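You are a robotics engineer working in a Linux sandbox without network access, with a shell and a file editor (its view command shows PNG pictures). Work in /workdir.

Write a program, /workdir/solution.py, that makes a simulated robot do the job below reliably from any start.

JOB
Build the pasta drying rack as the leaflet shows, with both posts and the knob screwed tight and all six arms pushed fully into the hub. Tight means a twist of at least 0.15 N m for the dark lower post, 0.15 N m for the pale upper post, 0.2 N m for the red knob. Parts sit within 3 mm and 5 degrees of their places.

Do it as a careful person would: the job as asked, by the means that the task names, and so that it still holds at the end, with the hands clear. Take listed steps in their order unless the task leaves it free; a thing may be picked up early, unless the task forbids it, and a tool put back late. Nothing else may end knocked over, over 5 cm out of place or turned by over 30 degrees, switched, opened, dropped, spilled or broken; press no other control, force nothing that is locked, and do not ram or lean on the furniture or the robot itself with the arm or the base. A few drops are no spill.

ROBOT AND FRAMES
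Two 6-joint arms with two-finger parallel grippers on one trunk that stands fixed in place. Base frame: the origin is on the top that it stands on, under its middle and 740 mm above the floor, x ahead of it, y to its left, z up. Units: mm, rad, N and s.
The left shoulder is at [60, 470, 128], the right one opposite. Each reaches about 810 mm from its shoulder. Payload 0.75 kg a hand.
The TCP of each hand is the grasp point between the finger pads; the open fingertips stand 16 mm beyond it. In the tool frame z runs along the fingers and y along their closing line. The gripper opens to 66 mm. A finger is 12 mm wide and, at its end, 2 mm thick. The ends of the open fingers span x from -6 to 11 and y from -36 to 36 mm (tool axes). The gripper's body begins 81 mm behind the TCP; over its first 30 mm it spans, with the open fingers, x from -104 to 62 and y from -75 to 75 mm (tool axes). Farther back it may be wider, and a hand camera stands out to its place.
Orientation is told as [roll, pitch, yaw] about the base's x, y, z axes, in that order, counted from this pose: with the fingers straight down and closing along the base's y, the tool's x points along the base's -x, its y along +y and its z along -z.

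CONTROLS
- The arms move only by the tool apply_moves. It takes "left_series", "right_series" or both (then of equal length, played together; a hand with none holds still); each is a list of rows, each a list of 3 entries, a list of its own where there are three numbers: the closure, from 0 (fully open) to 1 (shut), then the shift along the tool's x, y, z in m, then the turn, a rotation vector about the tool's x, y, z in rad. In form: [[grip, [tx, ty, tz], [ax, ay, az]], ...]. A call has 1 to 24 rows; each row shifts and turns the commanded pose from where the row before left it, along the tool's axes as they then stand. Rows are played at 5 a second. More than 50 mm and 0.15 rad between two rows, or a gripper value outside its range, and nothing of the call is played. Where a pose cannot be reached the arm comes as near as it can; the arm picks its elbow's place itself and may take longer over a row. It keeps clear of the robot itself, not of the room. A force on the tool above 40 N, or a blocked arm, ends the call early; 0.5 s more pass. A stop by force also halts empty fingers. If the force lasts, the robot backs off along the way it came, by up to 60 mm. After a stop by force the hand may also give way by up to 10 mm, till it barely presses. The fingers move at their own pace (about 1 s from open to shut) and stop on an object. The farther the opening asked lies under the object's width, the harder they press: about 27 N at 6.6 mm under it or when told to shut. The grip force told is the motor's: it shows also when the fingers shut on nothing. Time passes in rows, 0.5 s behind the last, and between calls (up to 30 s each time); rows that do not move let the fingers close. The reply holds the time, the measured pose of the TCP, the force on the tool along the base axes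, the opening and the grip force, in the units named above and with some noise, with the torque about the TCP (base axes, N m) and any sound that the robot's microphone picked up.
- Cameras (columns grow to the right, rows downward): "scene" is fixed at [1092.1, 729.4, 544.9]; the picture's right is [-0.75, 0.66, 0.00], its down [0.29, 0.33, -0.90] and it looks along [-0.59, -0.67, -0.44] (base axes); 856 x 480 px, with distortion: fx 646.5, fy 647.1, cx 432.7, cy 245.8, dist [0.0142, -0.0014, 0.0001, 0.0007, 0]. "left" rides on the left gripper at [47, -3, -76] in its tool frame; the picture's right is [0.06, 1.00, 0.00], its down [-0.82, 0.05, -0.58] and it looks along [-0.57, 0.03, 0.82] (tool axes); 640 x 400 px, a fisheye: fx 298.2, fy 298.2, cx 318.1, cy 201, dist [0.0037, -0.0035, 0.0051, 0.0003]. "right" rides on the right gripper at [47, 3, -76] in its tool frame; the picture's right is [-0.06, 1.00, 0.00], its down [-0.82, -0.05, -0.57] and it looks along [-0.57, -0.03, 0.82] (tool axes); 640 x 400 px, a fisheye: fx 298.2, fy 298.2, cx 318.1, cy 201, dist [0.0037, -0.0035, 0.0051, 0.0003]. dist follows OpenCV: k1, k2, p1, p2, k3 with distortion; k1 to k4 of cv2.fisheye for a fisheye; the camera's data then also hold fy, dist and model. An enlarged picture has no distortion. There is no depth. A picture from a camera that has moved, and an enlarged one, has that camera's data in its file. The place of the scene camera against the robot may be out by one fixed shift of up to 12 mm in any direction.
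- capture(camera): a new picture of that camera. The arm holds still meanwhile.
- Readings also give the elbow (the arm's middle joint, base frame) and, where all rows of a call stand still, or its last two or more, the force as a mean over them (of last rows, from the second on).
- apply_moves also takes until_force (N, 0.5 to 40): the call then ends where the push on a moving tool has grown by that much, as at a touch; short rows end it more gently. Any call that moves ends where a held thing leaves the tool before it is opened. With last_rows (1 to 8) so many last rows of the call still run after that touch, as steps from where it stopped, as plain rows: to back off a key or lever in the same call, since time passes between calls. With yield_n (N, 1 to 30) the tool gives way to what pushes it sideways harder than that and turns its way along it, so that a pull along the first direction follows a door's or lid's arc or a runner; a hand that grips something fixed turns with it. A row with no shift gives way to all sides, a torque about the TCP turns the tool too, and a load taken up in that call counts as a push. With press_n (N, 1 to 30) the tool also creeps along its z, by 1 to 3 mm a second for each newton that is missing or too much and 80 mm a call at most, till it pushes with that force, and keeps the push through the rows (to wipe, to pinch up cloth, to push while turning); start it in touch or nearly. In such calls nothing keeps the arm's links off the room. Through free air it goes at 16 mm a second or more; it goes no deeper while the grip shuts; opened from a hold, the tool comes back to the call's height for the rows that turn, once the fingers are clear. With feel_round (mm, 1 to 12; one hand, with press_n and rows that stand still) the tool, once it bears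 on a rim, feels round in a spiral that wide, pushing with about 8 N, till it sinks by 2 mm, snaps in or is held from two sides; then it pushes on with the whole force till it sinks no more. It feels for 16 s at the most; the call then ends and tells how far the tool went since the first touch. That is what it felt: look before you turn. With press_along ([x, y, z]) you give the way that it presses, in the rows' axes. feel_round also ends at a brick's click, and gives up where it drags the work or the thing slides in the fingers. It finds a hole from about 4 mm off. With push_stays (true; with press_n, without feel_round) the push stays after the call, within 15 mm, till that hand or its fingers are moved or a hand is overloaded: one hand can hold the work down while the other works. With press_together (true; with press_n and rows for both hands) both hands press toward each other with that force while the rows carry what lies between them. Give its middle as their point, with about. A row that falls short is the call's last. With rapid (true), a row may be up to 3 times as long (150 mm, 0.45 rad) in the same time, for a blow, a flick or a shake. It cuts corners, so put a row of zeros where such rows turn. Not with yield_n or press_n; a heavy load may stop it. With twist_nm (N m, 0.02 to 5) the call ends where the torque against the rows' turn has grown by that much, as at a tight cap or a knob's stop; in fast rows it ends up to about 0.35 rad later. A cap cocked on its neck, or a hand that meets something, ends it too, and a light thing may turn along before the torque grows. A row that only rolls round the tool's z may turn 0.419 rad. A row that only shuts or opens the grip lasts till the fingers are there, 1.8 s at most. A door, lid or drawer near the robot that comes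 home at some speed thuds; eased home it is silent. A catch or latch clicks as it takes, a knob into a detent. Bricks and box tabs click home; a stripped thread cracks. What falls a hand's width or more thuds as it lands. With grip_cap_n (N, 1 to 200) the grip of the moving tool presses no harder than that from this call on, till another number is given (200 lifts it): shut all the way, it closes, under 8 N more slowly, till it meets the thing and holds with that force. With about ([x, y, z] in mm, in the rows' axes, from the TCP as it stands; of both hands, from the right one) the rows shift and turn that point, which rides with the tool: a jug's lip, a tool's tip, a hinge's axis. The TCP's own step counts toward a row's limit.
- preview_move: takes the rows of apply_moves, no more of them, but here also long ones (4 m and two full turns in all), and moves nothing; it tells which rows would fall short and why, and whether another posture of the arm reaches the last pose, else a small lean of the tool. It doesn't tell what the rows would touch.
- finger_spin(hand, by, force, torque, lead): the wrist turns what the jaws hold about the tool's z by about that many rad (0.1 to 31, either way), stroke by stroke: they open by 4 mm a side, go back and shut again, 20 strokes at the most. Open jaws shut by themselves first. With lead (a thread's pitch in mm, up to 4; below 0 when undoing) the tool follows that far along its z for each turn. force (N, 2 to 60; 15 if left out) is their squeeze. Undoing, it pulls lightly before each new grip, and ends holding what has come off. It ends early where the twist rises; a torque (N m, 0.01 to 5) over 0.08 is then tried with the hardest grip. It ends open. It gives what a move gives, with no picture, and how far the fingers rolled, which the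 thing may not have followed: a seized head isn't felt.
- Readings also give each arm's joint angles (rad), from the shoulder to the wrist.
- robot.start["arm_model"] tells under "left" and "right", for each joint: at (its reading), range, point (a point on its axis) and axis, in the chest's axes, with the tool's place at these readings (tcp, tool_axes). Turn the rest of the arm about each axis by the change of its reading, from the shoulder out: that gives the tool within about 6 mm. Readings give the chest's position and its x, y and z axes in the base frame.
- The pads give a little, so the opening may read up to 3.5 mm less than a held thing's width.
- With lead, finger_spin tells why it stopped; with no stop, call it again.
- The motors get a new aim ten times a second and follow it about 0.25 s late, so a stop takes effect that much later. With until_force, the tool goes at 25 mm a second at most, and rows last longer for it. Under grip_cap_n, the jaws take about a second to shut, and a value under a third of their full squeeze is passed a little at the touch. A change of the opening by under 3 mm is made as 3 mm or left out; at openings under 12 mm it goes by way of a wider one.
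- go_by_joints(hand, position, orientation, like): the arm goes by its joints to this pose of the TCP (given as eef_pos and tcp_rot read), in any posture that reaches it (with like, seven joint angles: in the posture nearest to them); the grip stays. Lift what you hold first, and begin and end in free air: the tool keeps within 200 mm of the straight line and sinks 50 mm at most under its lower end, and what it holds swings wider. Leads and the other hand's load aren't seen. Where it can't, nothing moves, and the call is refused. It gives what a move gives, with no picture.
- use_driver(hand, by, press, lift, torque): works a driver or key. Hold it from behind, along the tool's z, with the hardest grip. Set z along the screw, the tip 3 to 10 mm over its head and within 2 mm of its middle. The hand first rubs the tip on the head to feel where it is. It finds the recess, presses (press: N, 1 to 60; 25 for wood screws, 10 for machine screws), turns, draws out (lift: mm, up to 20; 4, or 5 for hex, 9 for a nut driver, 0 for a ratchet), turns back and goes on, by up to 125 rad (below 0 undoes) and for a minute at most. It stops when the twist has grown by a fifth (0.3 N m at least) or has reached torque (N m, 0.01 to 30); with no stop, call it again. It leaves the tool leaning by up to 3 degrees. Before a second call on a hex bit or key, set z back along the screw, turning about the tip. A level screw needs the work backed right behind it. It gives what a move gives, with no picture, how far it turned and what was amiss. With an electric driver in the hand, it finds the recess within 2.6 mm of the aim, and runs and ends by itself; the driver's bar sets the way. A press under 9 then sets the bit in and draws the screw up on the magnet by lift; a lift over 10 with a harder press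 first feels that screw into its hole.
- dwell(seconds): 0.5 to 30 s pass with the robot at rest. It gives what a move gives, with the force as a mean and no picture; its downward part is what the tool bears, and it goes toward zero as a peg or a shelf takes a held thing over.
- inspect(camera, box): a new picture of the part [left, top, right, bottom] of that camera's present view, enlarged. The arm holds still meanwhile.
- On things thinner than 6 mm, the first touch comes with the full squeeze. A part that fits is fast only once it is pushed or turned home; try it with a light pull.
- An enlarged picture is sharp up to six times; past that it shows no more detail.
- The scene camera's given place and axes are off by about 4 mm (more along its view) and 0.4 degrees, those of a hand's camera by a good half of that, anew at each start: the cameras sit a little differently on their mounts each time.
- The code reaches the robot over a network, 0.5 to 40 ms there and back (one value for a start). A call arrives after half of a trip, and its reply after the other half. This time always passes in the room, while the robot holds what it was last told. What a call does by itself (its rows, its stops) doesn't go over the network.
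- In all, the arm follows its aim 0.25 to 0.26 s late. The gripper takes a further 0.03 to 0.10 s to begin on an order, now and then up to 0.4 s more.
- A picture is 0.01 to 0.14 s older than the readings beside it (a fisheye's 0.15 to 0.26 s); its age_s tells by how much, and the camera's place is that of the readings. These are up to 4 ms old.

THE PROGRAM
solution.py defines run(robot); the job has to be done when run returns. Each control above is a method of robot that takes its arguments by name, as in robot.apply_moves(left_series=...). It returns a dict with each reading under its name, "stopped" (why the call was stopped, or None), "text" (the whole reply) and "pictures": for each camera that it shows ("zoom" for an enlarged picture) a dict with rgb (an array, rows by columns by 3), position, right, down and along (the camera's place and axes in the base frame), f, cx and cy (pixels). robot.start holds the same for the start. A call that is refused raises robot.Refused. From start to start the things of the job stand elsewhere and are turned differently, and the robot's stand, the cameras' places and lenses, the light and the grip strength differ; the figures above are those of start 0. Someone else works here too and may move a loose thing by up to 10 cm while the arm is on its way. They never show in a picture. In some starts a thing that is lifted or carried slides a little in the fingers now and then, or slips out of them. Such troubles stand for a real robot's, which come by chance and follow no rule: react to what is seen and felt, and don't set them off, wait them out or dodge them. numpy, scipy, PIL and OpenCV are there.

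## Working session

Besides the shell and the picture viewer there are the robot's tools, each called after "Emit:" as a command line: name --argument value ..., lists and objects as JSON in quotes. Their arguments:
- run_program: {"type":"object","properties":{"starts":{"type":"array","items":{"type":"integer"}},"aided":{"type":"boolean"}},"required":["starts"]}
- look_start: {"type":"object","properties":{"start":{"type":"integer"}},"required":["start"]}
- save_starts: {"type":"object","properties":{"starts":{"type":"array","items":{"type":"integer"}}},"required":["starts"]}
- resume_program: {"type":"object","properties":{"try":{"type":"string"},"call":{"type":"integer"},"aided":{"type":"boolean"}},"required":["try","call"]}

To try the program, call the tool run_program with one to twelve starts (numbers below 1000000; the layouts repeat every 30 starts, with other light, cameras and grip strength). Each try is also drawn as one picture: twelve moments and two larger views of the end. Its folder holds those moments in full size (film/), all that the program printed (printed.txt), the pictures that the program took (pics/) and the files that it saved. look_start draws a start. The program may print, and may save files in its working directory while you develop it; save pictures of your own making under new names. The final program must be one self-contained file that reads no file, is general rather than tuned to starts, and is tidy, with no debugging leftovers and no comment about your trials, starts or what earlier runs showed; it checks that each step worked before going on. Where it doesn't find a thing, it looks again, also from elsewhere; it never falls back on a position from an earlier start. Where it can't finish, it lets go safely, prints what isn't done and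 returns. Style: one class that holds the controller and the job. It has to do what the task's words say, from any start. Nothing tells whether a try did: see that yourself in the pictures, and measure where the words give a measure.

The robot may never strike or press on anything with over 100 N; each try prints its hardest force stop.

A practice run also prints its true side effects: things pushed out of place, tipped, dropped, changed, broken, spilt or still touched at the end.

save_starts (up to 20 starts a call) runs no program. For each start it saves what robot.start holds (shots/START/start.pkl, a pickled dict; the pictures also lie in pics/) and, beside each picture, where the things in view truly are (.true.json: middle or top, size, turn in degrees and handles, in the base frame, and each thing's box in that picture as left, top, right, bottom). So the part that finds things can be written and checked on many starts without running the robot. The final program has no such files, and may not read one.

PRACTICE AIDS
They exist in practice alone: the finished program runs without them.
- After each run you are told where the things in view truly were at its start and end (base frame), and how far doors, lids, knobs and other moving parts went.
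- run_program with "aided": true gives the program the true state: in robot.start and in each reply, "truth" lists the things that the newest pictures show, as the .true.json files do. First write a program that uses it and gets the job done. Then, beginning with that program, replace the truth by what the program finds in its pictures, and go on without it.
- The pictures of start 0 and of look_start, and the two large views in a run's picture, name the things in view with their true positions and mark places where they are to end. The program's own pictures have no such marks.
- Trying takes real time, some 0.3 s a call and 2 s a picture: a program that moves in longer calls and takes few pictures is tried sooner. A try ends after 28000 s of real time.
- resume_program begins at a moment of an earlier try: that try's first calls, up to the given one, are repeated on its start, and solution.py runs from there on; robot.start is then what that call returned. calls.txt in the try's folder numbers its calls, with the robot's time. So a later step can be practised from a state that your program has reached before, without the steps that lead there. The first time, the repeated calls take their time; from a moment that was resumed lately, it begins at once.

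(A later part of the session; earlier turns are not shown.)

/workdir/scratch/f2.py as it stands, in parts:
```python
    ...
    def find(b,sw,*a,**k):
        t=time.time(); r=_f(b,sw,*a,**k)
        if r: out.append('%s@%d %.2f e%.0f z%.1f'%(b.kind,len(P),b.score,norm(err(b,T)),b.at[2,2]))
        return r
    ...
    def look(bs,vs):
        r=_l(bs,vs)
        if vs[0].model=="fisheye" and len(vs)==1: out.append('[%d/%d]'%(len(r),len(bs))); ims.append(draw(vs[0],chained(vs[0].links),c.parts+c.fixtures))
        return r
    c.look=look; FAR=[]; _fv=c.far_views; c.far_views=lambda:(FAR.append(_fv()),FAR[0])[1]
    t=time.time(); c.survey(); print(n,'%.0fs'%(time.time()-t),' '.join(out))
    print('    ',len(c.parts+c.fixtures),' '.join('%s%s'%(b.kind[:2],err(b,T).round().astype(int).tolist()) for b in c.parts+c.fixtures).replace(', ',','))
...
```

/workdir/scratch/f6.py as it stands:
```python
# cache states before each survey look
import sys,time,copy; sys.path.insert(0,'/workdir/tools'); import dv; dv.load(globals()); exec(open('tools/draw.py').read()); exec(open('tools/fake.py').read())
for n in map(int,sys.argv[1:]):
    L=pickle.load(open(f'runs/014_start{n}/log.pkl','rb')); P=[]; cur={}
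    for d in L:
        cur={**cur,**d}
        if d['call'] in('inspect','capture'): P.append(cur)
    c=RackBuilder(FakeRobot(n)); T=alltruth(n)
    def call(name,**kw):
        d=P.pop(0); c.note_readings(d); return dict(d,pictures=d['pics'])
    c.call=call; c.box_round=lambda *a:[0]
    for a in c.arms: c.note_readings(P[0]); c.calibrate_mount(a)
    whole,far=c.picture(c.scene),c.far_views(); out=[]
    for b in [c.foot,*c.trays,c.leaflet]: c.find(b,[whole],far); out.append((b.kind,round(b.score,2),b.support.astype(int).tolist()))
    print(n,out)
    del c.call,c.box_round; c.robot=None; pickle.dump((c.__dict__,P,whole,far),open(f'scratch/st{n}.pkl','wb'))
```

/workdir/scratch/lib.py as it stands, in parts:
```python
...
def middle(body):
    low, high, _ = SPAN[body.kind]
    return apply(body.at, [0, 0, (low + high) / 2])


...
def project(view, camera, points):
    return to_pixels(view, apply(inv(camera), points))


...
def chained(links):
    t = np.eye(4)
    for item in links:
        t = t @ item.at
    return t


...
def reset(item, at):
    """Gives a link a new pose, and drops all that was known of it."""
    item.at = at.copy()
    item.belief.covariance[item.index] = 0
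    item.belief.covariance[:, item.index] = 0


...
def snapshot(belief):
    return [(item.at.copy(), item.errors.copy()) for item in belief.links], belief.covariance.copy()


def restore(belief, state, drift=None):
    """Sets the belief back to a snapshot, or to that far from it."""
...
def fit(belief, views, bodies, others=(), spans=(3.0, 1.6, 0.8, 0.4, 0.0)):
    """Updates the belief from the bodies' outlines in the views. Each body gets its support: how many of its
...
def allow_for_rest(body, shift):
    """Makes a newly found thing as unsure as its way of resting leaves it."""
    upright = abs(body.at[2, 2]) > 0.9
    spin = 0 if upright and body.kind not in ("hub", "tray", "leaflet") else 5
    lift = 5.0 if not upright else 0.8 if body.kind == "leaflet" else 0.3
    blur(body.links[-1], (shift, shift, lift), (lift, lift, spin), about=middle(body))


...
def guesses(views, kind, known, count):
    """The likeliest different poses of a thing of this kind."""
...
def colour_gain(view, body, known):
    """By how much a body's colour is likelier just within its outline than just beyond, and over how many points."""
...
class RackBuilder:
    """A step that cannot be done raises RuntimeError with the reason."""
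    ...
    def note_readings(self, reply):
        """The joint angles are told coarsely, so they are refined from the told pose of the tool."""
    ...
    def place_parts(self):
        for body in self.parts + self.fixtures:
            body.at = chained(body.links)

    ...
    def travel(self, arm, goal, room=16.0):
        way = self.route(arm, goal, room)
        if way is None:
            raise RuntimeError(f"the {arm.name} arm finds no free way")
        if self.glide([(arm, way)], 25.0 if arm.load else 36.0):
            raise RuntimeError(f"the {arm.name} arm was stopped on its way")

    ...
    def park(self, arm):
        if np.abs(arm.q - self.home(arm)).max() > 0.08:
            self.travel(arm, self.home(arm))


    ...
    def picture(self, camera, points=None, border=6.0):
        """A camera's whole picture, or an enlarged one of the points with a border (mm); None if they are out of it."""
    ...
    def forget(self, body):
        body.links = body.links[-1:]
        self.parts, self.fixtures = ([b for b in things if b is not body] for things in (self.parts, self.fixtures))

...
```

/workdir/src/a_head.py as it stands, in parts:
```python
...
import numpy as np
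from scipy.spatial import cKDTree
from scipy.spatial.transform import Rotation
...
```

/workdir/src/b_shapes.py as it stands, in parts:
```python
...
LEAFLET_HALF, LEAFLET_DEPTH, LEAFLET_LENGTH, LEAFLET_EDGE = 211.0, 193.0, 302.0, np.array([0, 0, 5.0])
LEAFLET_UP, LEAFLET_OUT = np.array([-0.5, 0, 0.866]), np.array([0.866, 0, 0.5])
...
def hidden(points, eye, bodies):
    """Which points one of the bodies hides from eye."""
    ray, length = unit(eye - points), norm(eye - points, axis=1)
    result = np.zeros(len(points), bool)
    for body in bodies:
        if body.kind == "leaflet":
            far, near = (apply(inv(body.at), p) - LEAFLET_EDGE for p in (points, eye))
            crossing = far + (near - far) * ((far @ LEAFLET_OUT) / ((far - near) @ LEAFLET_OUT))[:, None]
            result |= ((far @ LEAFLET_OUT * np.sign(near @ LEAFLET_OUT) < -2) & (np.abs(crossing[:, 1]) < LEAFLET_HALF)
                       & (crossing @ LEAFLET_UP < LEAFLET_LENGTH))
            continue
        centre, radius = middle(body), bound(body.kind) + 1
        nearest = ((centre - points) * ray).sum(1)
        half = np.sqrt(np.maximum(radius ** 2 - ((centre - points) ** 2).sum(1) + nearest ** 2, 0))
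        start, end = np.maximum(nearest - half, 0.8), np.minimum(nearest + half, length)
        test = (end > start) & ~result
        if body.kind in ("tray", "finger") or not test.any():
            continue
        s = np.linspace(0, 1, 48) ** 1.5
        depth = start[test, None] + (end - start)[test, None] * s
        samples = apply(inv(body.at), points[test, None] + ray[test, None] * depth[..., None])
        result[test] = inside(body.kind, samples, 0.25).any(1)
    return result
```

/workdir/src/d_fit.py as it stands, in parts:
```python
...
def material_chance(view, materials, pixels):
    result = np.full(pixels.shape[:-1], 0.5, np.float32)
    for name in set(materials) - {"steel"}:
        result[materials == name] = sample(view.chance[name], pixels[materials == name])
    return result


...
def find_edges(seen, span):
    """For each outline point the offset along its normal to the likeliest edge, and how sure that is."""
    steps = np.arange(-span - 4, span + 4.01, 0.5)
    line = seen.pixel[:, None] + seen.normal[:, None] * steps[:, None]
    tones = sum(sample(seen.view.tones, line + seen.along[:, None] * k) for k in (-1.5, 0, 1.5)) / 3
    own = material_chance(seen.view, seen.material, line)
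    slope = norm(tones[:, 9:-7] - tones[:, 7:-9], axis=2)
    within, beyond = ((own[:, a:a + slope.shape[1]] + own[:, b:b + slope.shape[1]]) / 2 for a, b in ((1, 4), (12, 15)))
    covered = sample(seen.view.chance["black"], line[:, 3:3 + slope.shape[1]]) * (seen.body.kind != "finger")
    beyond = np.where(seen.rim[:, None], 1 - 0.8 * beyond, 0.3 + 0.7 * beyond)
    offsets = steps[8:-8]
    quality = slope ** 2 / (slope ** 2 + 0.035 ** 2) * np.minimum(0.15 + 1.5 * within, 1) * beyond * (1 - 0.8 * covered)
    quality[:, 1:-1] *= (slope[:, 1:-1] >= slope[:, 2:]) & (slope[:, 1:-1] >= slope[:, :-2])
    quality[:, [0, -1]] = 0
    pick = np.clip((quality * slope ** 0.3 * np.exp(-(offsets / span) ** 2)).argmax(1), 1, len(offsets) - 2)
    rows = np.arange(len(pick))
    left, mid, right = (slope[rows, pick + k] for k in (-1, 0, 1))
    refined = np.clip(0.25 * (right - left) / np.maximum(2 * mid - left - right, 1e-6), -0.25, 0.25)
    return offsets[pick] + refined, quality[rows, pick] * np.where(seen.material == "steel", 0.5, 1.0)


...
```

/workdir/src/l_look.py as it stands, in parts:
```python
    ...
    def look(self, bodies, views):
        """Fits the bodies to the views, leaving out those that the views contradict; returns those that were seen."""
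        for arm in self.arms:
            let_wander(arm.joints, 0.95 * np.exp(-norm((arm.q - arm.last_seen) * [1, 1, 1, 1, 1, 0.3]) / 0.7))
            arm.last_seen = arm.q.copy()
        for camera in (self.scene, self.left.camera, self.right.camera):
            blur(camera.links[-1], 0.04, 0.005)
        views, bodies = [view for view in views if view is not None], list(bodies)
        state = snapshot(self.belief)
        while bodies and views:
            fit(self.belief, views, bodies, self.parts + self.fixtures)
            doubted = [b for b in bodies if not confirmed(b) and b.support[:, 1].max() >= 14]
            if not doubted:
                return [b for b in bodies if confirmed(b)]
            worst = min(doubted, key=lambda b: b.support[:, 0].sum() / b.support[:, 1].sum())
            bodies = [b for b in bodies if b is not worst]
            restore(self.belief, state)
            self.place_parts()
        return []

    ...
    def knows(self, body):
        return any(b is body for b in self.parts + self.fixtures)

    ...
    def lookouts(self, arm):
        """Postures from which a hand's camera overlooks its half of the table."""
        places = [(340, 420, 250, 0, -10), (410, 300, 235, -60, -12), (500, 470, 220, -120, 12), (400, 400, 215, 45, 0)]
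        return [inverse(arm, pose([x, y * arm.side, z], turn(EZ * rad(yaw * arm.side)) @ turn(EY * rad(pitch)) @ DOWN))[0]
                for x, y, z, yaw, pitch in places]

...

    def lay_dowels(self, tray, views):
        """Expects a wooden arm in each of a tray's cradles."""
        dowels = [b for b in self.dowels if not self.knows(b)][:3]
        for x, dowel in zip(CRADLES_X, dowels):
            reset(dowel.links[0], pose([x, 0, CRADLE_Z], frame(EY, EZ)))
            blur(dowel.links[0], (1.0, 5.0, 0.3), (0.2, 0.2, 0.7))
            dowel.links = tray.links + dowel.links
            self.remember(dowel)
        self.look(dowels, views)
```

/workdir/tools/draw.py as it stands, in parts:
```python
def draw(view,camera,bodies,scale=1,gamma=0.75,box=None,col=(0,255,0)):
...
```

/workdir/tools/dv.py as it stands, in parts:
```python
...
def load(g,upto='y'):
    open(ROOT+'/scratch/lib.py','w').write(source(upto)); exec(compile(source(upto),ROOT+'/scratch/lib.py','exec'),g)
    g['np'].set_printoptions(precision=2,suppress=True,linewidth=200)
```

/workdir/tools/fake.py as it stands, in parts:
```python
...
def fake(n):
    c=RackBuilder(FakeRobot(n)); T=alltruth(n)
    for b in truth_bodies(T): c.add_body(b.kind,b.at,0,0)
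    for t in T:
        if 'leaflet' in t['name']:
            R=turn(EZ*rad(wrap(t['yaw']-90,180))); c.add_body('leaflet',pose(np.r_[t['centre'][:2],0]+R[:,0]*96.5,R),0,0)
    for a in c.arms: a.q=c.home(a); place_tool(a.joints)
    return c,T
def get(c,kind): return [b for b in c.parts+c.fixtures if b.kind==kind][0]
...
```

View /workdir/scratch/m.png

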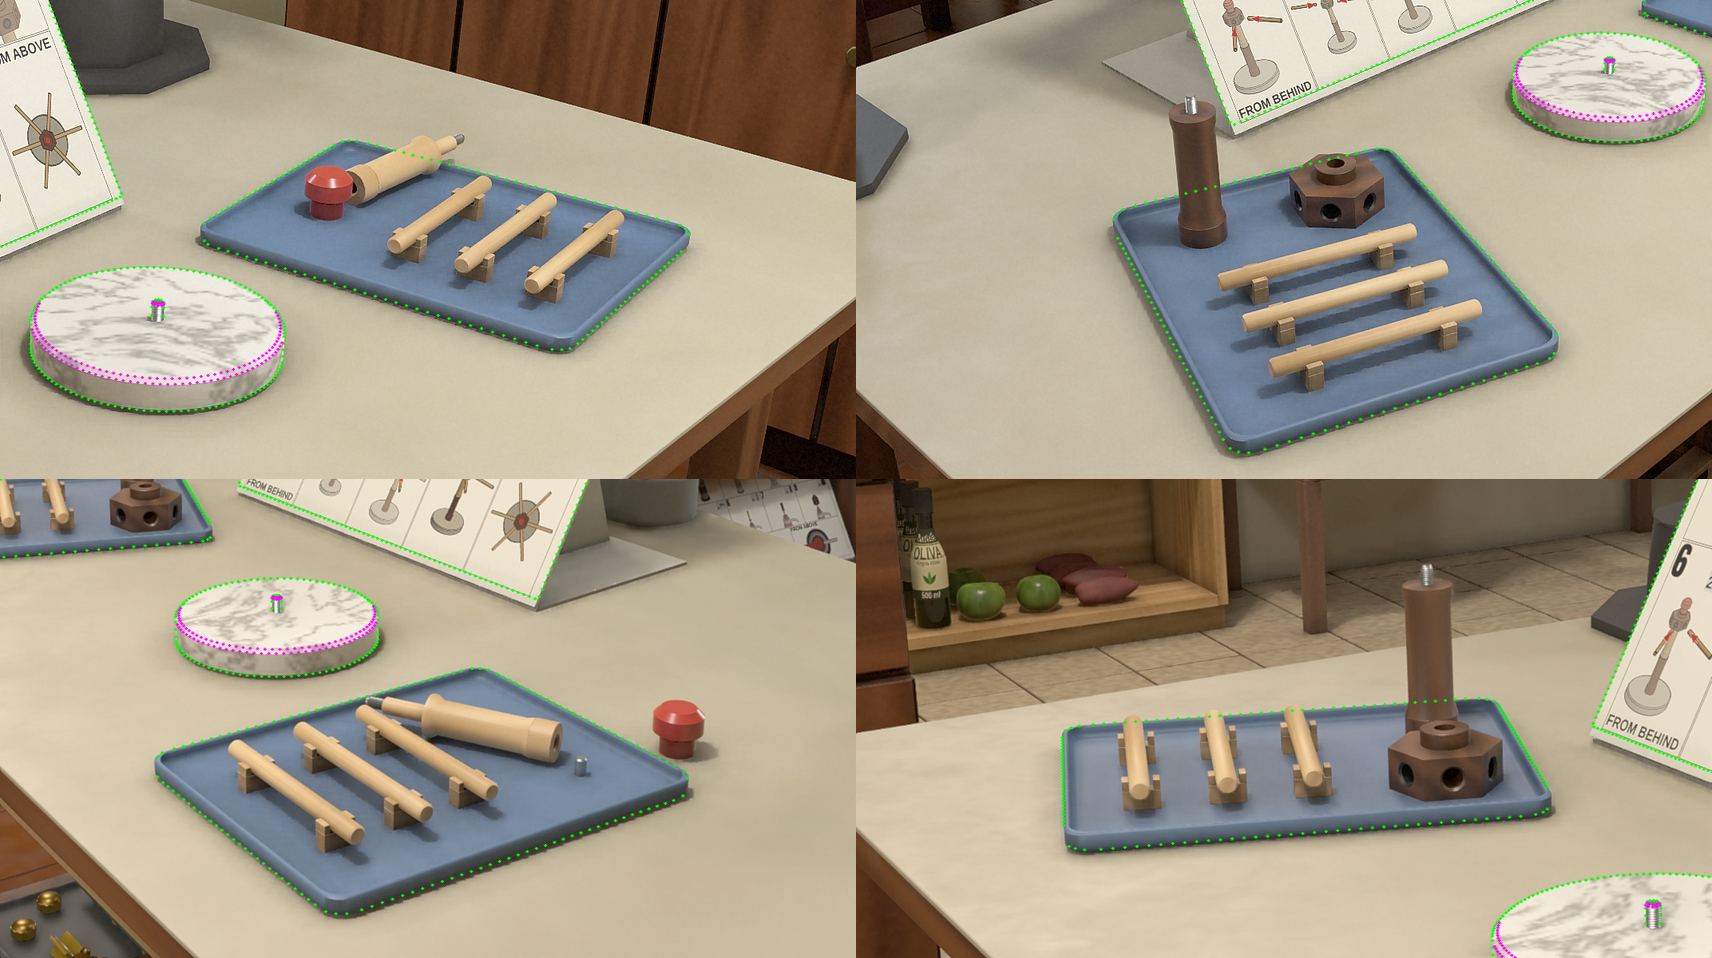

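```bash
cd /workdir && cat > scratch/f7.py <<'E'
import sys,time,copy; sys.path.insert(0,'/workdir/tools'); import dv; dv.load(globals()); exec(open('tools/draw.py').read()); exec(open('tools/fake.py').read())
ims=[]
for n,k in ((8,0),(10,4)):
    d,P,whole,far=pickle.load(open(f'scratch/st{n}.pkl','rb')); c=RackBuilder.__new__(RackBuilder); c.__dict__.update(d)
    a=c.arms[k//4]; c.note_readings(P[k]); c.call=lambda name,**kw:dict(pictures=P[k]['pics']); v=c.picture(a.camera); B=c.parts+c.fixtures
    row=[draw(v,chained(v.links),B)]; _s=solve; _se=search
    def search(*x):
        r=_se(*x); print('  search',[s.body.kind for s in x[1]],round(r[1],2),r[0][0].slack if r[0] else None); return r
    def solve(*x):
        r=_s(*x); c.place_parts(); row.append(draw(v,chained(v.links),B,2)); return r
    fit(c.belief,[v],B); solve=_s; search=_se; print([(b.kind,b.support) for b in B],len(row))
    ims.append(row[-1][:620])
cv2.imwrite('scratch/m.png',np.vstack(ims))
E
python3 scratch/f7.py
```

```text
  search ['foot', 'tray', 'tray'] 0.26 113.23661663929784
  search ['foot'] 0.25 27.786877641678313
  search ['tray'] 0.58 35.390155875115674
  search ['tray'] 0.14 26.107377826943814
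  search ['leaflet'] 0.0 None
  search ['foot'] 0.0 None
  search ['tray'] 0.57 13.826553543986266
  search ['tray'] 0.0 None
  search ['leaflet'] 0.0 None
[('foot', array([[ 50., 107.]])), ('tray', array([[75., 84.]])), ('tray', array([[0., 5.]])), ('leaflet', array([[7., 7.]]))] 9
  search ['foot', 'tray', 'tray'] 0.33 113.08394093591232
  search ['foot'] 0.31 25.502801299173278
  search ['tray'] 0.75 34.626983659236615
  search ['tray'] 0.04 None
  search ['leaflet'] 0.0 None
  search ['foot'] 0.0 None
  search ['tray'] 0.47 14.30777817740601
  search ['tray'] 0.0 None
[('foot', array([[21., 33.]])), ('tray', array([[40., 85.]])), ('tray', array([[0., 1.]])), ('leaflet', array([[0., 0.]]))] 9
```

View /workdir/scratch/m.png

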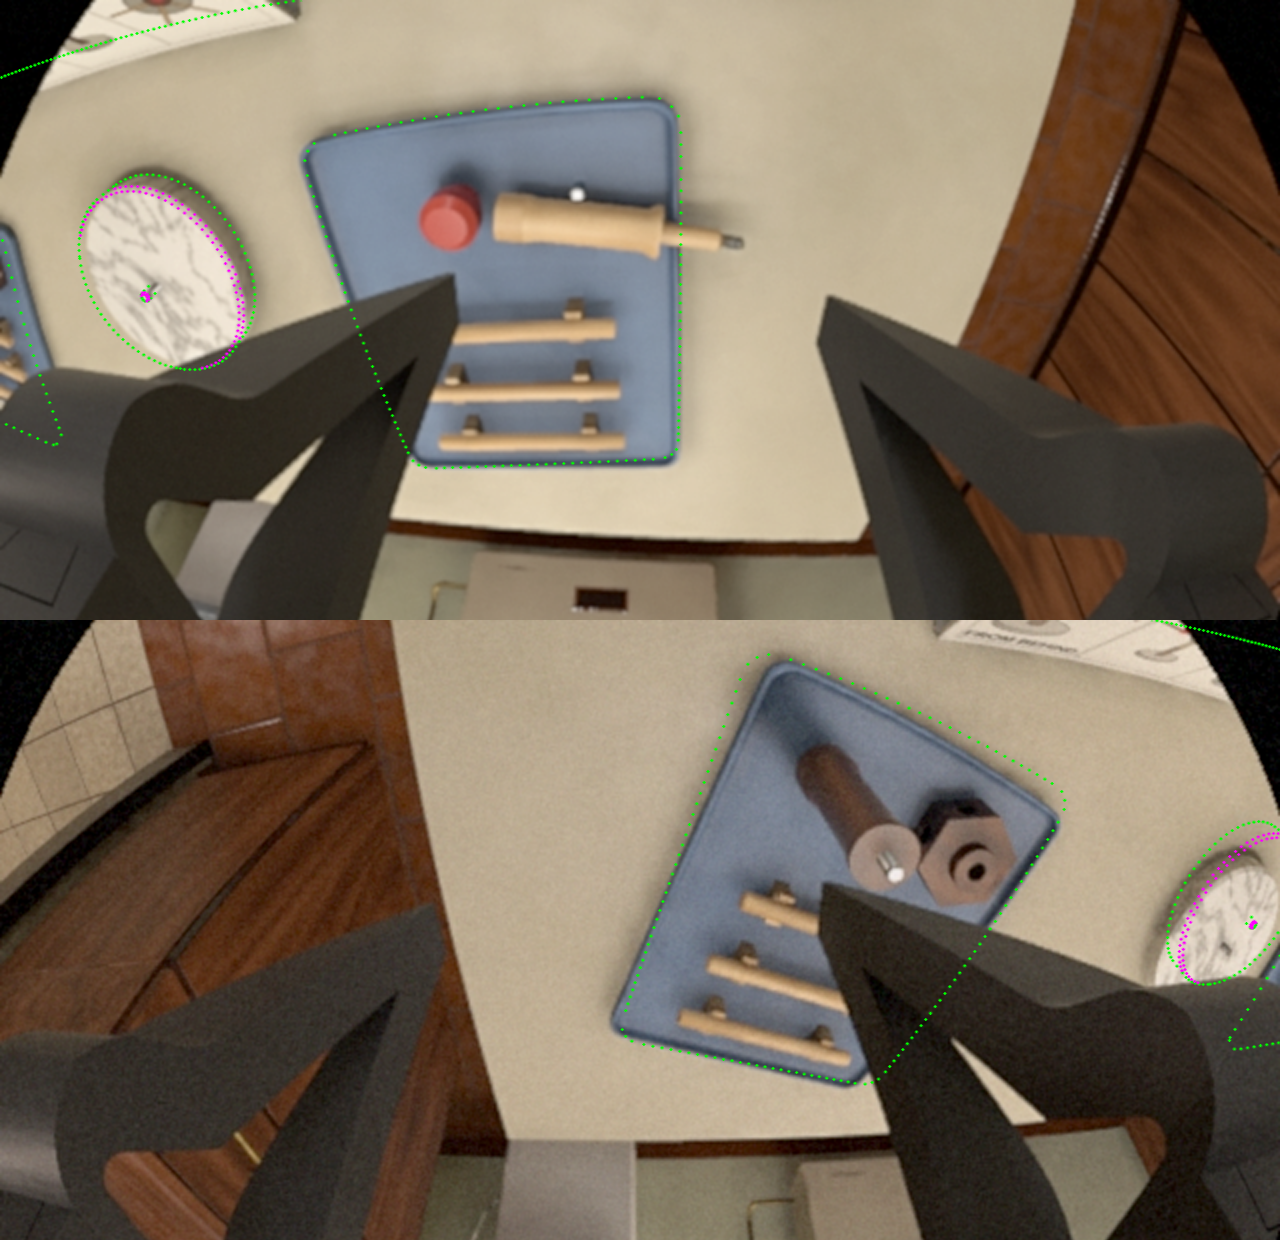

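```bash
cd /workdir && python3 - <<'E'
import json,glob
for s in range(20):
    for c in ['scene']:
        for t in json.load(open(f'shots/{s}/pics/000_{c}.true.json'))['things']:
            if 'leaflet' in t['name']: print(s,{k:v for k,v in t.items() if k not in('name','box')})
E
```

```text
0 {'centre': [218.0, 25.0, 133.0], 'size': [420.0, 193.0, 265.0], 'yaw': 93.0, 'tilt': 0, 'foot_top_z': [0.0, 265.0]}
1 {'centre': [218.0, 9.0, 133.0], 'size': [420.0, 193.0, 265.0], 'yaw': 84.0, 'tilt': 0, 'foot_top_z': [0.0, 265.0]}
2 {'centre': [190.0, 112.0, 133.0], 'size': [420.0, 193.0, 265.0], 'yaw': 89.0, 'tilt': 0, 'foot_top_z': [0.0, 265.0]}
3 {'centre': [218.0, 62.0, 133.0], 'size': [420.0, 193.0, 265.0], 'yaw': 82.0, 'tilt': 0, 'foot_top_z': [0.0, 265.0]}
4 {'centre': [239.0, -33.0, 133.0], 'size': [420.0, 193.0, 265.0], 'yaw': 91.0, 'tilt': 0, 'foot_top_z': [0.0, 265.0]}
5 {'centre': [214.0, 163.0, 133.0], 'size': [420.0, 193.0, 265.0], 'yaw': 95.0, 'tilt': 0, 'foot_top_z': [0.0, 265.0]}
6 {'centre': [198.0, -113.0, 133.0], 'size': [420.0, 193.0, 265.0], 'yaw': 84.0, 'tilt': 0, 'foot_top_z': [0.0, 265.0]}
7 {'centre': [198.0, -139.0, 133.0], 'size': [420.0, 193.0, 265.0], 'yaw': 97.0, 'tilt': 0, 'foot_top_z': [0.0, 265.0]}
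12 {'centre': [211.0, -63.0, 133.0], 'size': [420.0, 193.0, 265.0], 'yaw': 98.0, 'tilt': 0, 'foot_top_z': [0.0, 265.0]}
13 {'centre': [174.0, 121.0, 133.0], 'size': [420.0, 193.0, 265.0], 'yaw': 89.0, 'tilt': 0, 'foot_top_z': [0.0, 265.0]}
14 {'centre': [228.0, -23.0, 133.0], 'size': [420.0, 193.0, 265.0], 'yaw': 79.0, 'tilt': 0, 'foot_top_z': [0.0, 265.0]}
15 {'centre': [185.0, -38.0, 133.0], 'size': [420.0, 193.0, 265.0], 'yaw': 93.0, 'tilt': 0, 'foot_top_z': [0.0, 265.0]}
16 {'centre': [207.0, 17.0, 133.0], 'size': [420.0, 193.0, 265.0], 'yaw': 99.0, 'tilt': 0, 'foot_top_z': [0.0, 265.0]}
18 {'centre': [163.0, 45.0, 133.0], 'size': [420.0, 193.0, 265.0], 'yaw': 88.0, 'tilt': 0, 'foot_top_z': [0.0, 265.0]}
19 {'centre': [218.0, -32.0, 133.0], 'size': [420.0, 193.0, 265.0], 'yaw': 83.0, 'tilt': 0, 'foot_top_z': [0.0, 265.0]}
```

```bash
cd /workdir && python3 - <<'E'
import re
p='src/d_fit.py'; s=open(p).read()
s=s.replace("""    own = material_chance(seen.view, seen.material, line)
    slope =""","""    own = material_chance(seen.view, seen.material, line)
    if seen.body.kind == "leaflet":
        tones, own = grey_closing(tones, (3, 11, 1)), grey_closing(own, (3, 15))
    slope =""")
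open(p,'w').write(s)
p='src/a_head.py'; s=open(p).read()
s=s.replace("from scipy.spatial import cKDTree","from scipy.ndimage import grey_closing\nfrom scipy.spatial import cKDTree")
open(p,'w').write(s)
p='src/l_look.py'; s=open(p).read()
old=s[s.index("        for arm in self.arms:\n            for index, q in enumerate(self.lookouts(arm)):"):s.index("    def lay_dowels")]
new='''        for arm in self.arms:
            for index, q in enumerate(self.lookouts(arm)):
                self.travel(arm, q)
                view = self.picture(arm.camera)
                trays = [b for b in self.trays if self.knows(b) and b.at[1, 3] * arm.side > 0]
                self.look(trays + [b for b in self.parts if index > 0 and (b.kind != "arm" or index > 1)], [view])
                for body in landmarks[:3] + [self.dark, self.hub, self.knob, self.pale] * (index > 0):
                    if not self.knows(body):
                        self.find(body, [view], far)
                for tray in trays * (index == 1):
                    self.lay_dowels(tray, [view, *far])
            self.park(arm)
        self.find(self.leaflet, [whole], far)

'''
s=s.replace(old,new)
s=s.replace("""            worst = min(doubted, key=lambda b: b.support[:, 0].sum() / b.support[:, 1].sum())
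""","""            worst = min(doubted, key=lambda b: b.support[:, 0].sum() / (b.support[:, 1].sum() + 40))
""")
open(p,'w').write(s)
E
sed -i '/res=\[\]/,$d' scratch/f2.py
(python3 scratch/f2.py 8 10 4 0 > scratch/o1.txt 2>&1 &) ; python3 scratch/f2.py 13 16 5 18 > scratch/o2.txt 2>&1; sleep 20; cat scratch/o1.txt scratch/o2.txt
```

```text
8 94s foot@8 0.66 e45 z1.0 tray@8 0.75 e49 z1.0 tray@8 0.72 e43 z1.0 leaflet@8 0.70 e1730 z1.0 [1/1] [2/2] hub@6 0.52 e19 z1.0 knob@6 0.76 e18 z1.0 [6/7] pale@5 0.81 e11 z0.0 [6/8] [1/1] [4/5] dark@2 0.82 e8 z1.0 [5/12] [4/12] leaflet@0 0.70 e1730 z1.0
     14 fo[-2,5,-1] hu[1,4,0] kn[-4,6,0] ar[-3,6,0] ar[-3,6,0] ar[-4,6,0] pa[-4,6,0] da[0,4,-1] ar[2,3,0] ar[2,4,1] ar[1,4,1] tr[-4,6,-5] tr[1,2,-5] le[999,999,999]
10 86s foot@8 0.69 e5 z1.0 tray@8 0.80 e11 z1.0 tray@8 0.67 e10 z1.0 leaflet@8 0.60 e1730 z1.0 [1/1] [2/2] pale@6 0.75 e3 z0.0 [6/6] knob@5 0.62 e4 z1.0 [6/7] [1/1] [3/4] dark@2 0.49 e2 z1.0 hub@2 0.75 e2 z1.0 [7/12] [5/12] leaflet@0 0.60 e1730 z1.0
     14 fo[5,1,0] pa[4,3,0] ar[5,2,0] ar[6,3,0] ar[6,2,0] kn[4,3,-1] da[4,0,0] hu[4,0,0] ar[4,0,0] ar[4,-1,0] ar[5,0,0] tr[3,-2,-5] tr[5,2,-5] le[999,999,999]
4 69s foot@8 0.57 e11 z1.0 tray@8 0.82 e10 z1.0 tray@8 0.50 e14 z1.0 leaflet@8 0.70 e16 z1.0 [1/1] [2/2] hub@6 0.71 e12 z1.0 [4/6] knob@5 0.69 e9 z1.0 pale@5 0.68 e9 z0.1 [5/8] [1/1] [3/5] [6/11] dark@1 0.87 e2 z1.0 [5/12] leaflet@0 0.70 e6 z1.0
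     14 fo[-3,1,0] hu[-2,0,0] ar[-5,2,0] ar[-4,3,0] ar[-4,3,0] kn[-5,2,-1] pa[-6,2,-1] ar[-2,1,0] ar[-1,0,0] ar[-2,0,0] da[-2,0,0] tr[-4,3,-5] tr[-2,-2,-6] le[-6,0,0]
0 84s foot@8 0.69 e2 z1.0 tray@8 0.70 e597 z1.0 tray@8 0.64 e11 z1.0 leaflet@8 0.72 e12 z1.0 [1/1] [2/2] hub@6 0.79 e5 z1.0 [4/6] knob@5 0.55 e5 z1.0 pale@5 0.85 e4 z0.0 [5/8] [1/1] [3/5] dark@2 0.87 e2 z1.0 [5/12] [5/12] leaflet@0 0.72 e2 z1.0
     14 fo[-1,2,0] hu[-1,0,0] ar[-3,3,0] ar[-2,3,0] ar[-2,3,0] kn[-2,3,-1] pa[-2,2,0] da[0,1,0] ar[-1,1,0] ar[0,1,0] ar[0,1,0] tr[35,-592,-6] tr[-2,4,-5] le[-2,1,0]
13 84s foot@8 0.66 e16 z1.0 tray@8 0.63 e22 z1.0 tray@8 0.50 e16 z1.0 leaflet@8 0.75 e51 z1.0 [1/1] [2/2] hub@6 0.51 e8 z1.0 [5/6] knob@5 0.35 e11 z-0.2 pale@5 0.87 e8 z1.0 [5/8] [1/1] [4/5] dark@2 0.85 e6 z1.0 [4/12] [5/12] leaflet@0 0.75 e33 z1.0
     14 fo[2,6,-1] hu[6,4,0] ar[-1,7,0] ar[-1,7,0] ar[-1,8,0] kn[-4,6,-1] pa[-1,6,0] da[7,4,0] ar[7,5,0] ar[7,6,0] ar[7,6,0] tr[-1,7,-6] tr[7,4,-5] le[-23,22,-2]
16 93s foot@8 0.70 e18 z1.0 tray@8 0.58 e33 z1.0 tray@8 0.56 e44 z1.0 leaflet@8 0.74 e36 z1.0 [1/1] [2/2] hub@6 0.67 e19 z1.0 knob@6 0.71 e18 z1.0 [6/7] pale@5 0.81 e10 z1.0 [6/8] [1/1] [5/5] dark@2 0.82 e9 z1.0 [4/12] [6/12] leaflet@0 0.75 e39 z1.0
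     14 fo[-4,7,-1] hu[-3,5,0] kn[-5,9,-1] ar[-5,8,0] ar[-5,8,0] ar[-4,9,0] pa[-5,8,0] da[-3,5,0] ar[-3,5,0] ar[-3,5,0] ar[-1,5,0] tr[-3,4,-5] tr[-5,9,-6] le[-34,20,-1]
5 62s foot@8 0.59 e13 z1.0 tray@8 0.74 e18 z1.0 tray@8 0.72 e14 z1.0 leaflet@8 0.69 e5 z1.0 [1/1] [2/2] dark@6 0.64 e9 z1.0 hub@6 0.79 e4 z1.0 pale@6 0.77 e3 z0.0 [6/8] knob@5 0.65 e4 z1.0 [6/9] [1/1] [5/6] [5/12] [5/12] leaflet@0 0.69 e2 z1.0
     14 fo[0,3,0] da[0,0,0] hu[0,1,0] pa[0,4,0] ar[0,3,0] ar[0,4,0] ar[0,4,0] kn[-1,3,-1] ar[1,0,0] ar[1,1,0] ar[1,2,0] tr[1,0,-6] tr[0,4,-5] le[-1,1,1]
18 94s foot@8 0.63 e18 z1.0 tray@8 0.78 e15 z1.0 tray@8 0.65 e26 z1.0 leaflet@8 0.59 e24 z1.0 [1/1] [2/2] knob@6 0.71 e9 z1.0 pale@6 0.88 e10 z0.0 [6/7] [4/7] [1/1] [3/4] hub@2 0.80 e4 z1.0 [6/11] dark@1 0.82 e6 z1.0 [5/12] leaflet@0 0.58 e3 z1.0
     14 fo[3,0,0] kn[2,2,0] pa[1,0,0] ar[1,1,0] ar[2,1,0] ar[2,1,0] hu[4,-3,0] ar[5,-2,0] ar[5,-2,0] ar[5,-2,0] da[5,-3,0] tr[2,1,-6] tr[5,-4,-6] le[2,-2,0]
```

```bash
cd /workdir && python3 scratch/f6.py 13 16 >/dev/null; cat > scratch/f8.py <<'E'
import sys,time,copy; sys.path.insert(0,'/workdir/tools'); import dv; dv.load(globals()); exec(open('tools/draw.py').read()); exec(open('tools/fake.py').read())
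ims=[]
for n in map(int,sys.argv[1:]):
    d,P,whole,far=pickle.load(open(f'scratch/st{n}.pkl','rb')); c=RackBuilder.__new__(RackBuilder); c.__dict__.update(d)
    B=c.parts+c.fixtures
    ims.append(np.hstack([draw(whole,chained(whole.links),B),cv2.cvtColor((whole.chance['marble']*255).astype('u1'),cv2.COLOR_GRAY2BGR)]))
cv2.imwrite('scratch/m.png',np.vstack(ims))
E
python3 scratch/f8.py 13 16
```

```text
(no output)
```

View /workdir/scratch/m.png

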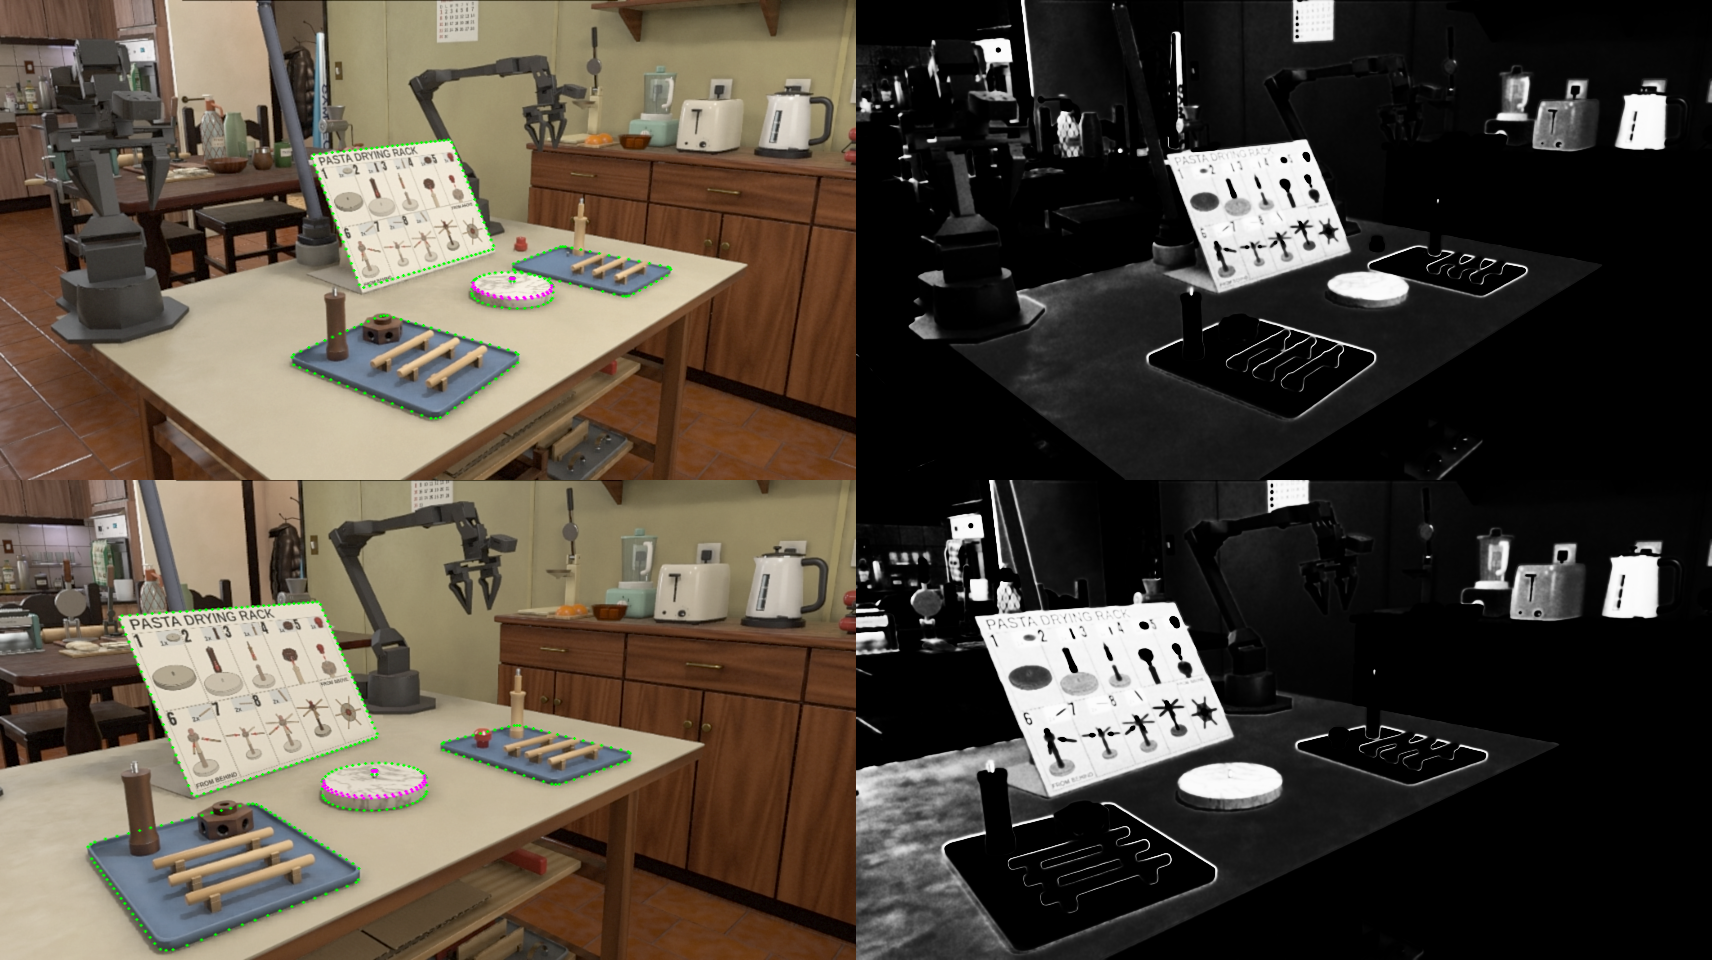

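```bash
cd /workdir && cat >> scratch/f2.py <<'E'
    del c.call,c.take_bearings,c.park,c.travel,c.box_round,c.calibrate_mount,c.find,c.look,c.far_views; c.robot=None
    pickle.dump((c.__dict__,WH[0],FAR[0]),open(f'scratch/end{n}.pkl','wb'))
E
sed -i 's/^    t=time.time(); c.survey()/    WH=[]; _p=c.picture; c.picture=lambda cam,*a:(lambda v:(WH.append(v) if cam is c.scene and not a else 0,v)[1])(_p(cam,*a))\n    t=time.time(); c.survey(); del c.picture/' scratch/f2.py
(python3 scratch/f2.py 13 >/dev/null &) ; python3 scratch/f2.py 16 >/dev/null; sleep 3; cat > scratch/f9.py <<'E'
import sys,time,copy; sys.path.insert(0,'/workdir/tools'); import dv; dv.load(globals()); exec(open('tools/draw.py').read()); exec(open('tools/fake.py').read())
ims=[]
for n in map(int,sys.argv[1:]):
    d,whole,far=pickle.load(open(f'scratch/end{n}.pkl','rb')); c=RackBuilder.__new__(RackBuilder); c.__dict__.update(d)
    t=get(fake(n)[0],'leaflet'); a=draw(whole,chained(whole.links),c.parts+c.fixtures,3); b=draw(whole,chained(whole.links),[t],3,col=(0,0,255))
    im=np.minimum(a,b); u=project(whole,chained(whole.links),middle(t))*3; x,y=int(max(u[0]-480,0)),int(max(u[1]-350,0)); ims.append(im[y:y+700,x:x+900]); print(t.at,c.leaflet.at)
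cv2.imwrite('scratch/m.png',np.hstack(ims))
E
python3 scratch/f9.py 13 16
```

```text
[[  1.     0.02   0.   270.49]
 [ -0.02   1.     0.   119.32]
 [  0.     0.     1.     0.  ]
 [  0.     0.     0.     1.  ]] [[  1.     0.03  -0.01 248.94]
 [ -0.03   1.    -0.01 141.66]
 [  0.01   0.01   1.    -0.15]
 [  0.     0.     0.     1.  ]]
[[  0.99  -0.16   0.   302.31]
 [  0.16   0.99   0.    32.1 ]
 [  0.     0.     1.     0.  ]
 [  0.     0.     0.     1.  ]] [[  0.99  -0.12  -0.01 270.1 ]
 [  0.12   0.99  -0.01  50.06]
 [  0.01   0.01   1.    -0.01]
 [  0.     0.     0.     1.  ]]
```

View /workdir/scratch/m.png

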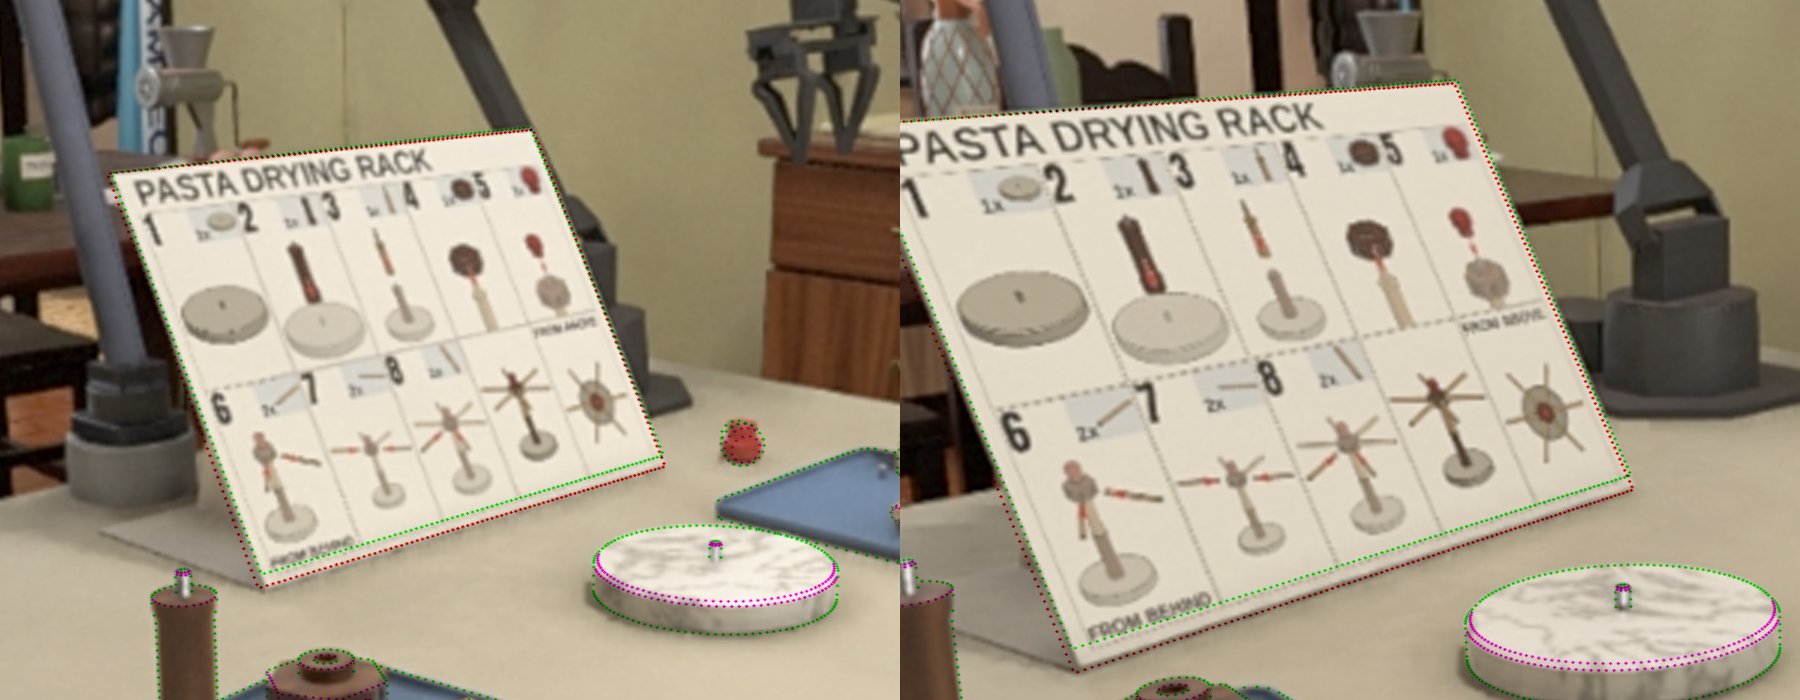

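```bash
cd /workdir && cat > scratch/f9.py <<'E'
import sys,time,copy; sys.path.insert(0,'/workdir/tools'); import dv; dv.load(globals()); exec(open('tools/draw.py').read()); exec(open('tools/fake.py').read())
for n in map(int,sys.argv[1:]):
    d,whole,far=pickle.load(open(f'scratch/end{n}.pkl','rb')); c=RackBuilder.__new__(RackBuilder); c.__dict__.update(d)
    t=get(fake(n)[0],'leaflet'); b=c.leaflet; c.forget(b); st=snapshot(c.belief); known=c.parts+c.fixtures; at0=b.at.copy()
    G=guesses([whole],'leaflet',known,8)
    for at in [t.at,at0]+G[:5]:
      for V,sh in (([whole,*far],10),([whole],10),([whole],25)):
        restore(c.belief,st); reset(b.links[0],at); b.at=at; allow_for_rest(b,sh); fit(c.belief,V,[b],known)
        good,shown=b.support.sum(0); gain,points=np.sum([colour_gain(v,b,known) for v in V],axis=0)
        print((at-t.at)[:2,3].round(),len(V),sh,(b.at-t.at)[:2,3].round(),'%.2f %.2f'%(good/(shown+10),gain/(points+10)),end=' | ')
      print()
E
python3 scratch/f9.py 13 16
```

```text
[0. 0.] 4 10 [1. 4.] 0.97 0.77 | [0. 0.] 1 10 [-1.  4.] 0.91 0.77 | [0. 0.] 1 25 [-1.  4.] 0.91 0.77 | 
[-22.  22.] 4 10 [-22.  23.] 0.96 0.78 | [-22.  22.] 1 10 [-23.  24.] 0.91 0.77 | [-22.  22.] 1 25 [-24.  24.] 0.91 0.77 | 
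[6. 1.] 4 10 [1. 4.] 0.97 0.77 | [6. 1.] 1 10 [-0.  4.] 0.91 0.77 | [6. 1.] 1 25 [-1.  4.] 0.91 0.77 | 
[-2. 33.] 4 10 [-21.  23.] 0.96 0.78 | [-2. 33.] 1 10 [-20.  21.] 0.90 0.77 | [-2. 33.] 1 25 [-2.  5.] 0.91 0.77 | 
[-6. 61.] 4 10 [-31.  29.] 0.90 0.77 | [-6. 61.] 1 10 [-14.  51.] 0.68 0.56 | [-6. 61.] 1 25 [-22.  23.] 0.90 0.77 | 
[-38.  29.] 4 10 [-35.  32.] 0.95 0.78 | [-38.  29.] 1 10 [-27.  25.] 0.91 0.77 | [-38.  29.] 1 25 [-25.  24.] 0.91 0.77 | 
[  2. -31.] 4 10 [2. 2.] 0.97 0.76 | [  2. -31.] 1 10 [3. 0.] 0.91 0.76 | [  2. -31.] 1 25 [-1.  4.] 0.91 0.76 | 
[0. 0.] 4 10 [-5.  6.] 0.97 0.77 | [0. 0.] 1 10 [-6.  5.] 0.93 0.78 | [0. 0.] 1 25 [-8.  6.] 0.93 0.78 | 
[-32.  18.] 4 10 [-31.  18.] 0.97 0.77 | [-32.  18.] 1 10 [-33.  18.] 0.94 0.78 | [-32.  18.] 1 25 [-33.  18.] 0.94 0.78 | 
[-10.   8.] 4 10 [-6.  6.] 0.97 0.77 | [-10.   8.] 1 10 [-8.  7.] 0.93 0.78 | [-10.   8.] 1 25 [-8.  6.] 0.93 0.78 | 
[-30.  36.] 4 10 [-34.  30.] 0.79 0.51 | [-30.  36.] 1 10 [-33.  18.] 0.94 0.78 | [-30.  36.] 1 25 [-8.  7.] 0.93 0.78 | 
[-38.  60.] 4 10 [-46.  37.] 0.66 0.48 | [-38.  60.] 1 10 [-33.  49.] 0.73 0.58 | [-38.  60.] 1 25 [-9.  7.] 0.93 0.78 | 
[-46.  16.] 4 10 [-32.  18.] 0.97 0.77 | [-46.  16.] 1 10 [-38.  18.] 0.89 0.75 | [-46.  16.] 1 25 [-9.  7.] 0.93 0.78 | 
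[  6. -24.] 4 10 [-4.  5.] 0.97 0.76 | [  6. -24.] 1 10 [-4.  4.] 0.93 0.77 | [  6. -24.] 1 25 [-7.  6.] 0.93 0.78 | 
```

```bash
cd /workdir && python3 - <<'E'
p='src/b_shapes.py'; s=open(p).read()
s=s.replace("& (crossing @ LEAFLET_UP < LEAFLET_LENGTH))","& (np.abs(crossing @ LEAFLET_UP - LEAFLET_LENGTH / 2) < LEAFLET_LENGTH / 2))")
open(p,'w').write(s)
p='src/d_fit.py'; s=open(p).read()
s=s.replace("""    if seen.body.kind == "leaflet":
        tones, own = grey_closing(tones, (3, 11, 1)), grey_closing(own, (3, 15))
""","")
open(p,'w').write(s)
p='src/a_head.py'; s=open(p).read()
s=s.replace("from scipy.ndimage import grey_closing\n","")
open(p,'w').write(s)
E
python3 scratch/f9.py 13 16 | cut -c1-60; rm scratch/st*.pkl
```

```text
[0. 0.] 4 10 [2. 3.] 0.97 0.64 | [0. 0.] 1 10 [0. 3.] 0.91 0
[-22.  22.] 4 10 [-0.  5.] 0.97 0.63 | [-22.  22.] 1 10 [-3.
[6. 1.] 4 10 [2. 3.] 0.97 0.64 | [6. 1.] 1 10 [1. 3.] 0.91 0
[-2. 33.] 4 10 [ 0. 11.] 0.85 0.50 | [-2. 33.] 1 10 [-2.  6.
[  2. -59.] 4 10 [  1. -47.] 0.67 0.33 | [  2. -59.] 1 10 [ 
[-6. 61.] 4 10 [-1. 33.] 0.84 0.53 | [-6. 61.] 1 10 [-6. 39.
[ 2. 85.] 4 10 [ 1. 76.] 0.56 0.32 | [ 2. 85.] 1 10 [-0. 87.
[0. 0.] 4 10 [-4.  5.] 0.98 0.66 | [0. 0.] 1 10 [-5.  5.] 0.
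[-32.  18.] 4 10 [-6.  7.] 0.98 0.65 | [-32.  18.] 1 10 [-10
[-10.   8.] 4 10 [-5.  6.] 0.98 0.66 | [-10.   8.] 1 10 [-7.
[  6. -20.] 4 10 [-3.  4.] 0.98 0.66 | [  6. -20.] 1 10 [-3.
[-30.  56.] 4 10 [-12.  31.] 0.76 0.46 | [-30.  56.] 1 10 [-
[ 2. 32.] 4 10 [-4.  6.] 0.98 0.66 | [ 2. 32.] 1 10 [-6.  6.
[ 10. -64.] 4 10 [  4. -44.] 0.60 0.32 | [ 10. -64.] 1 10 [ 
```

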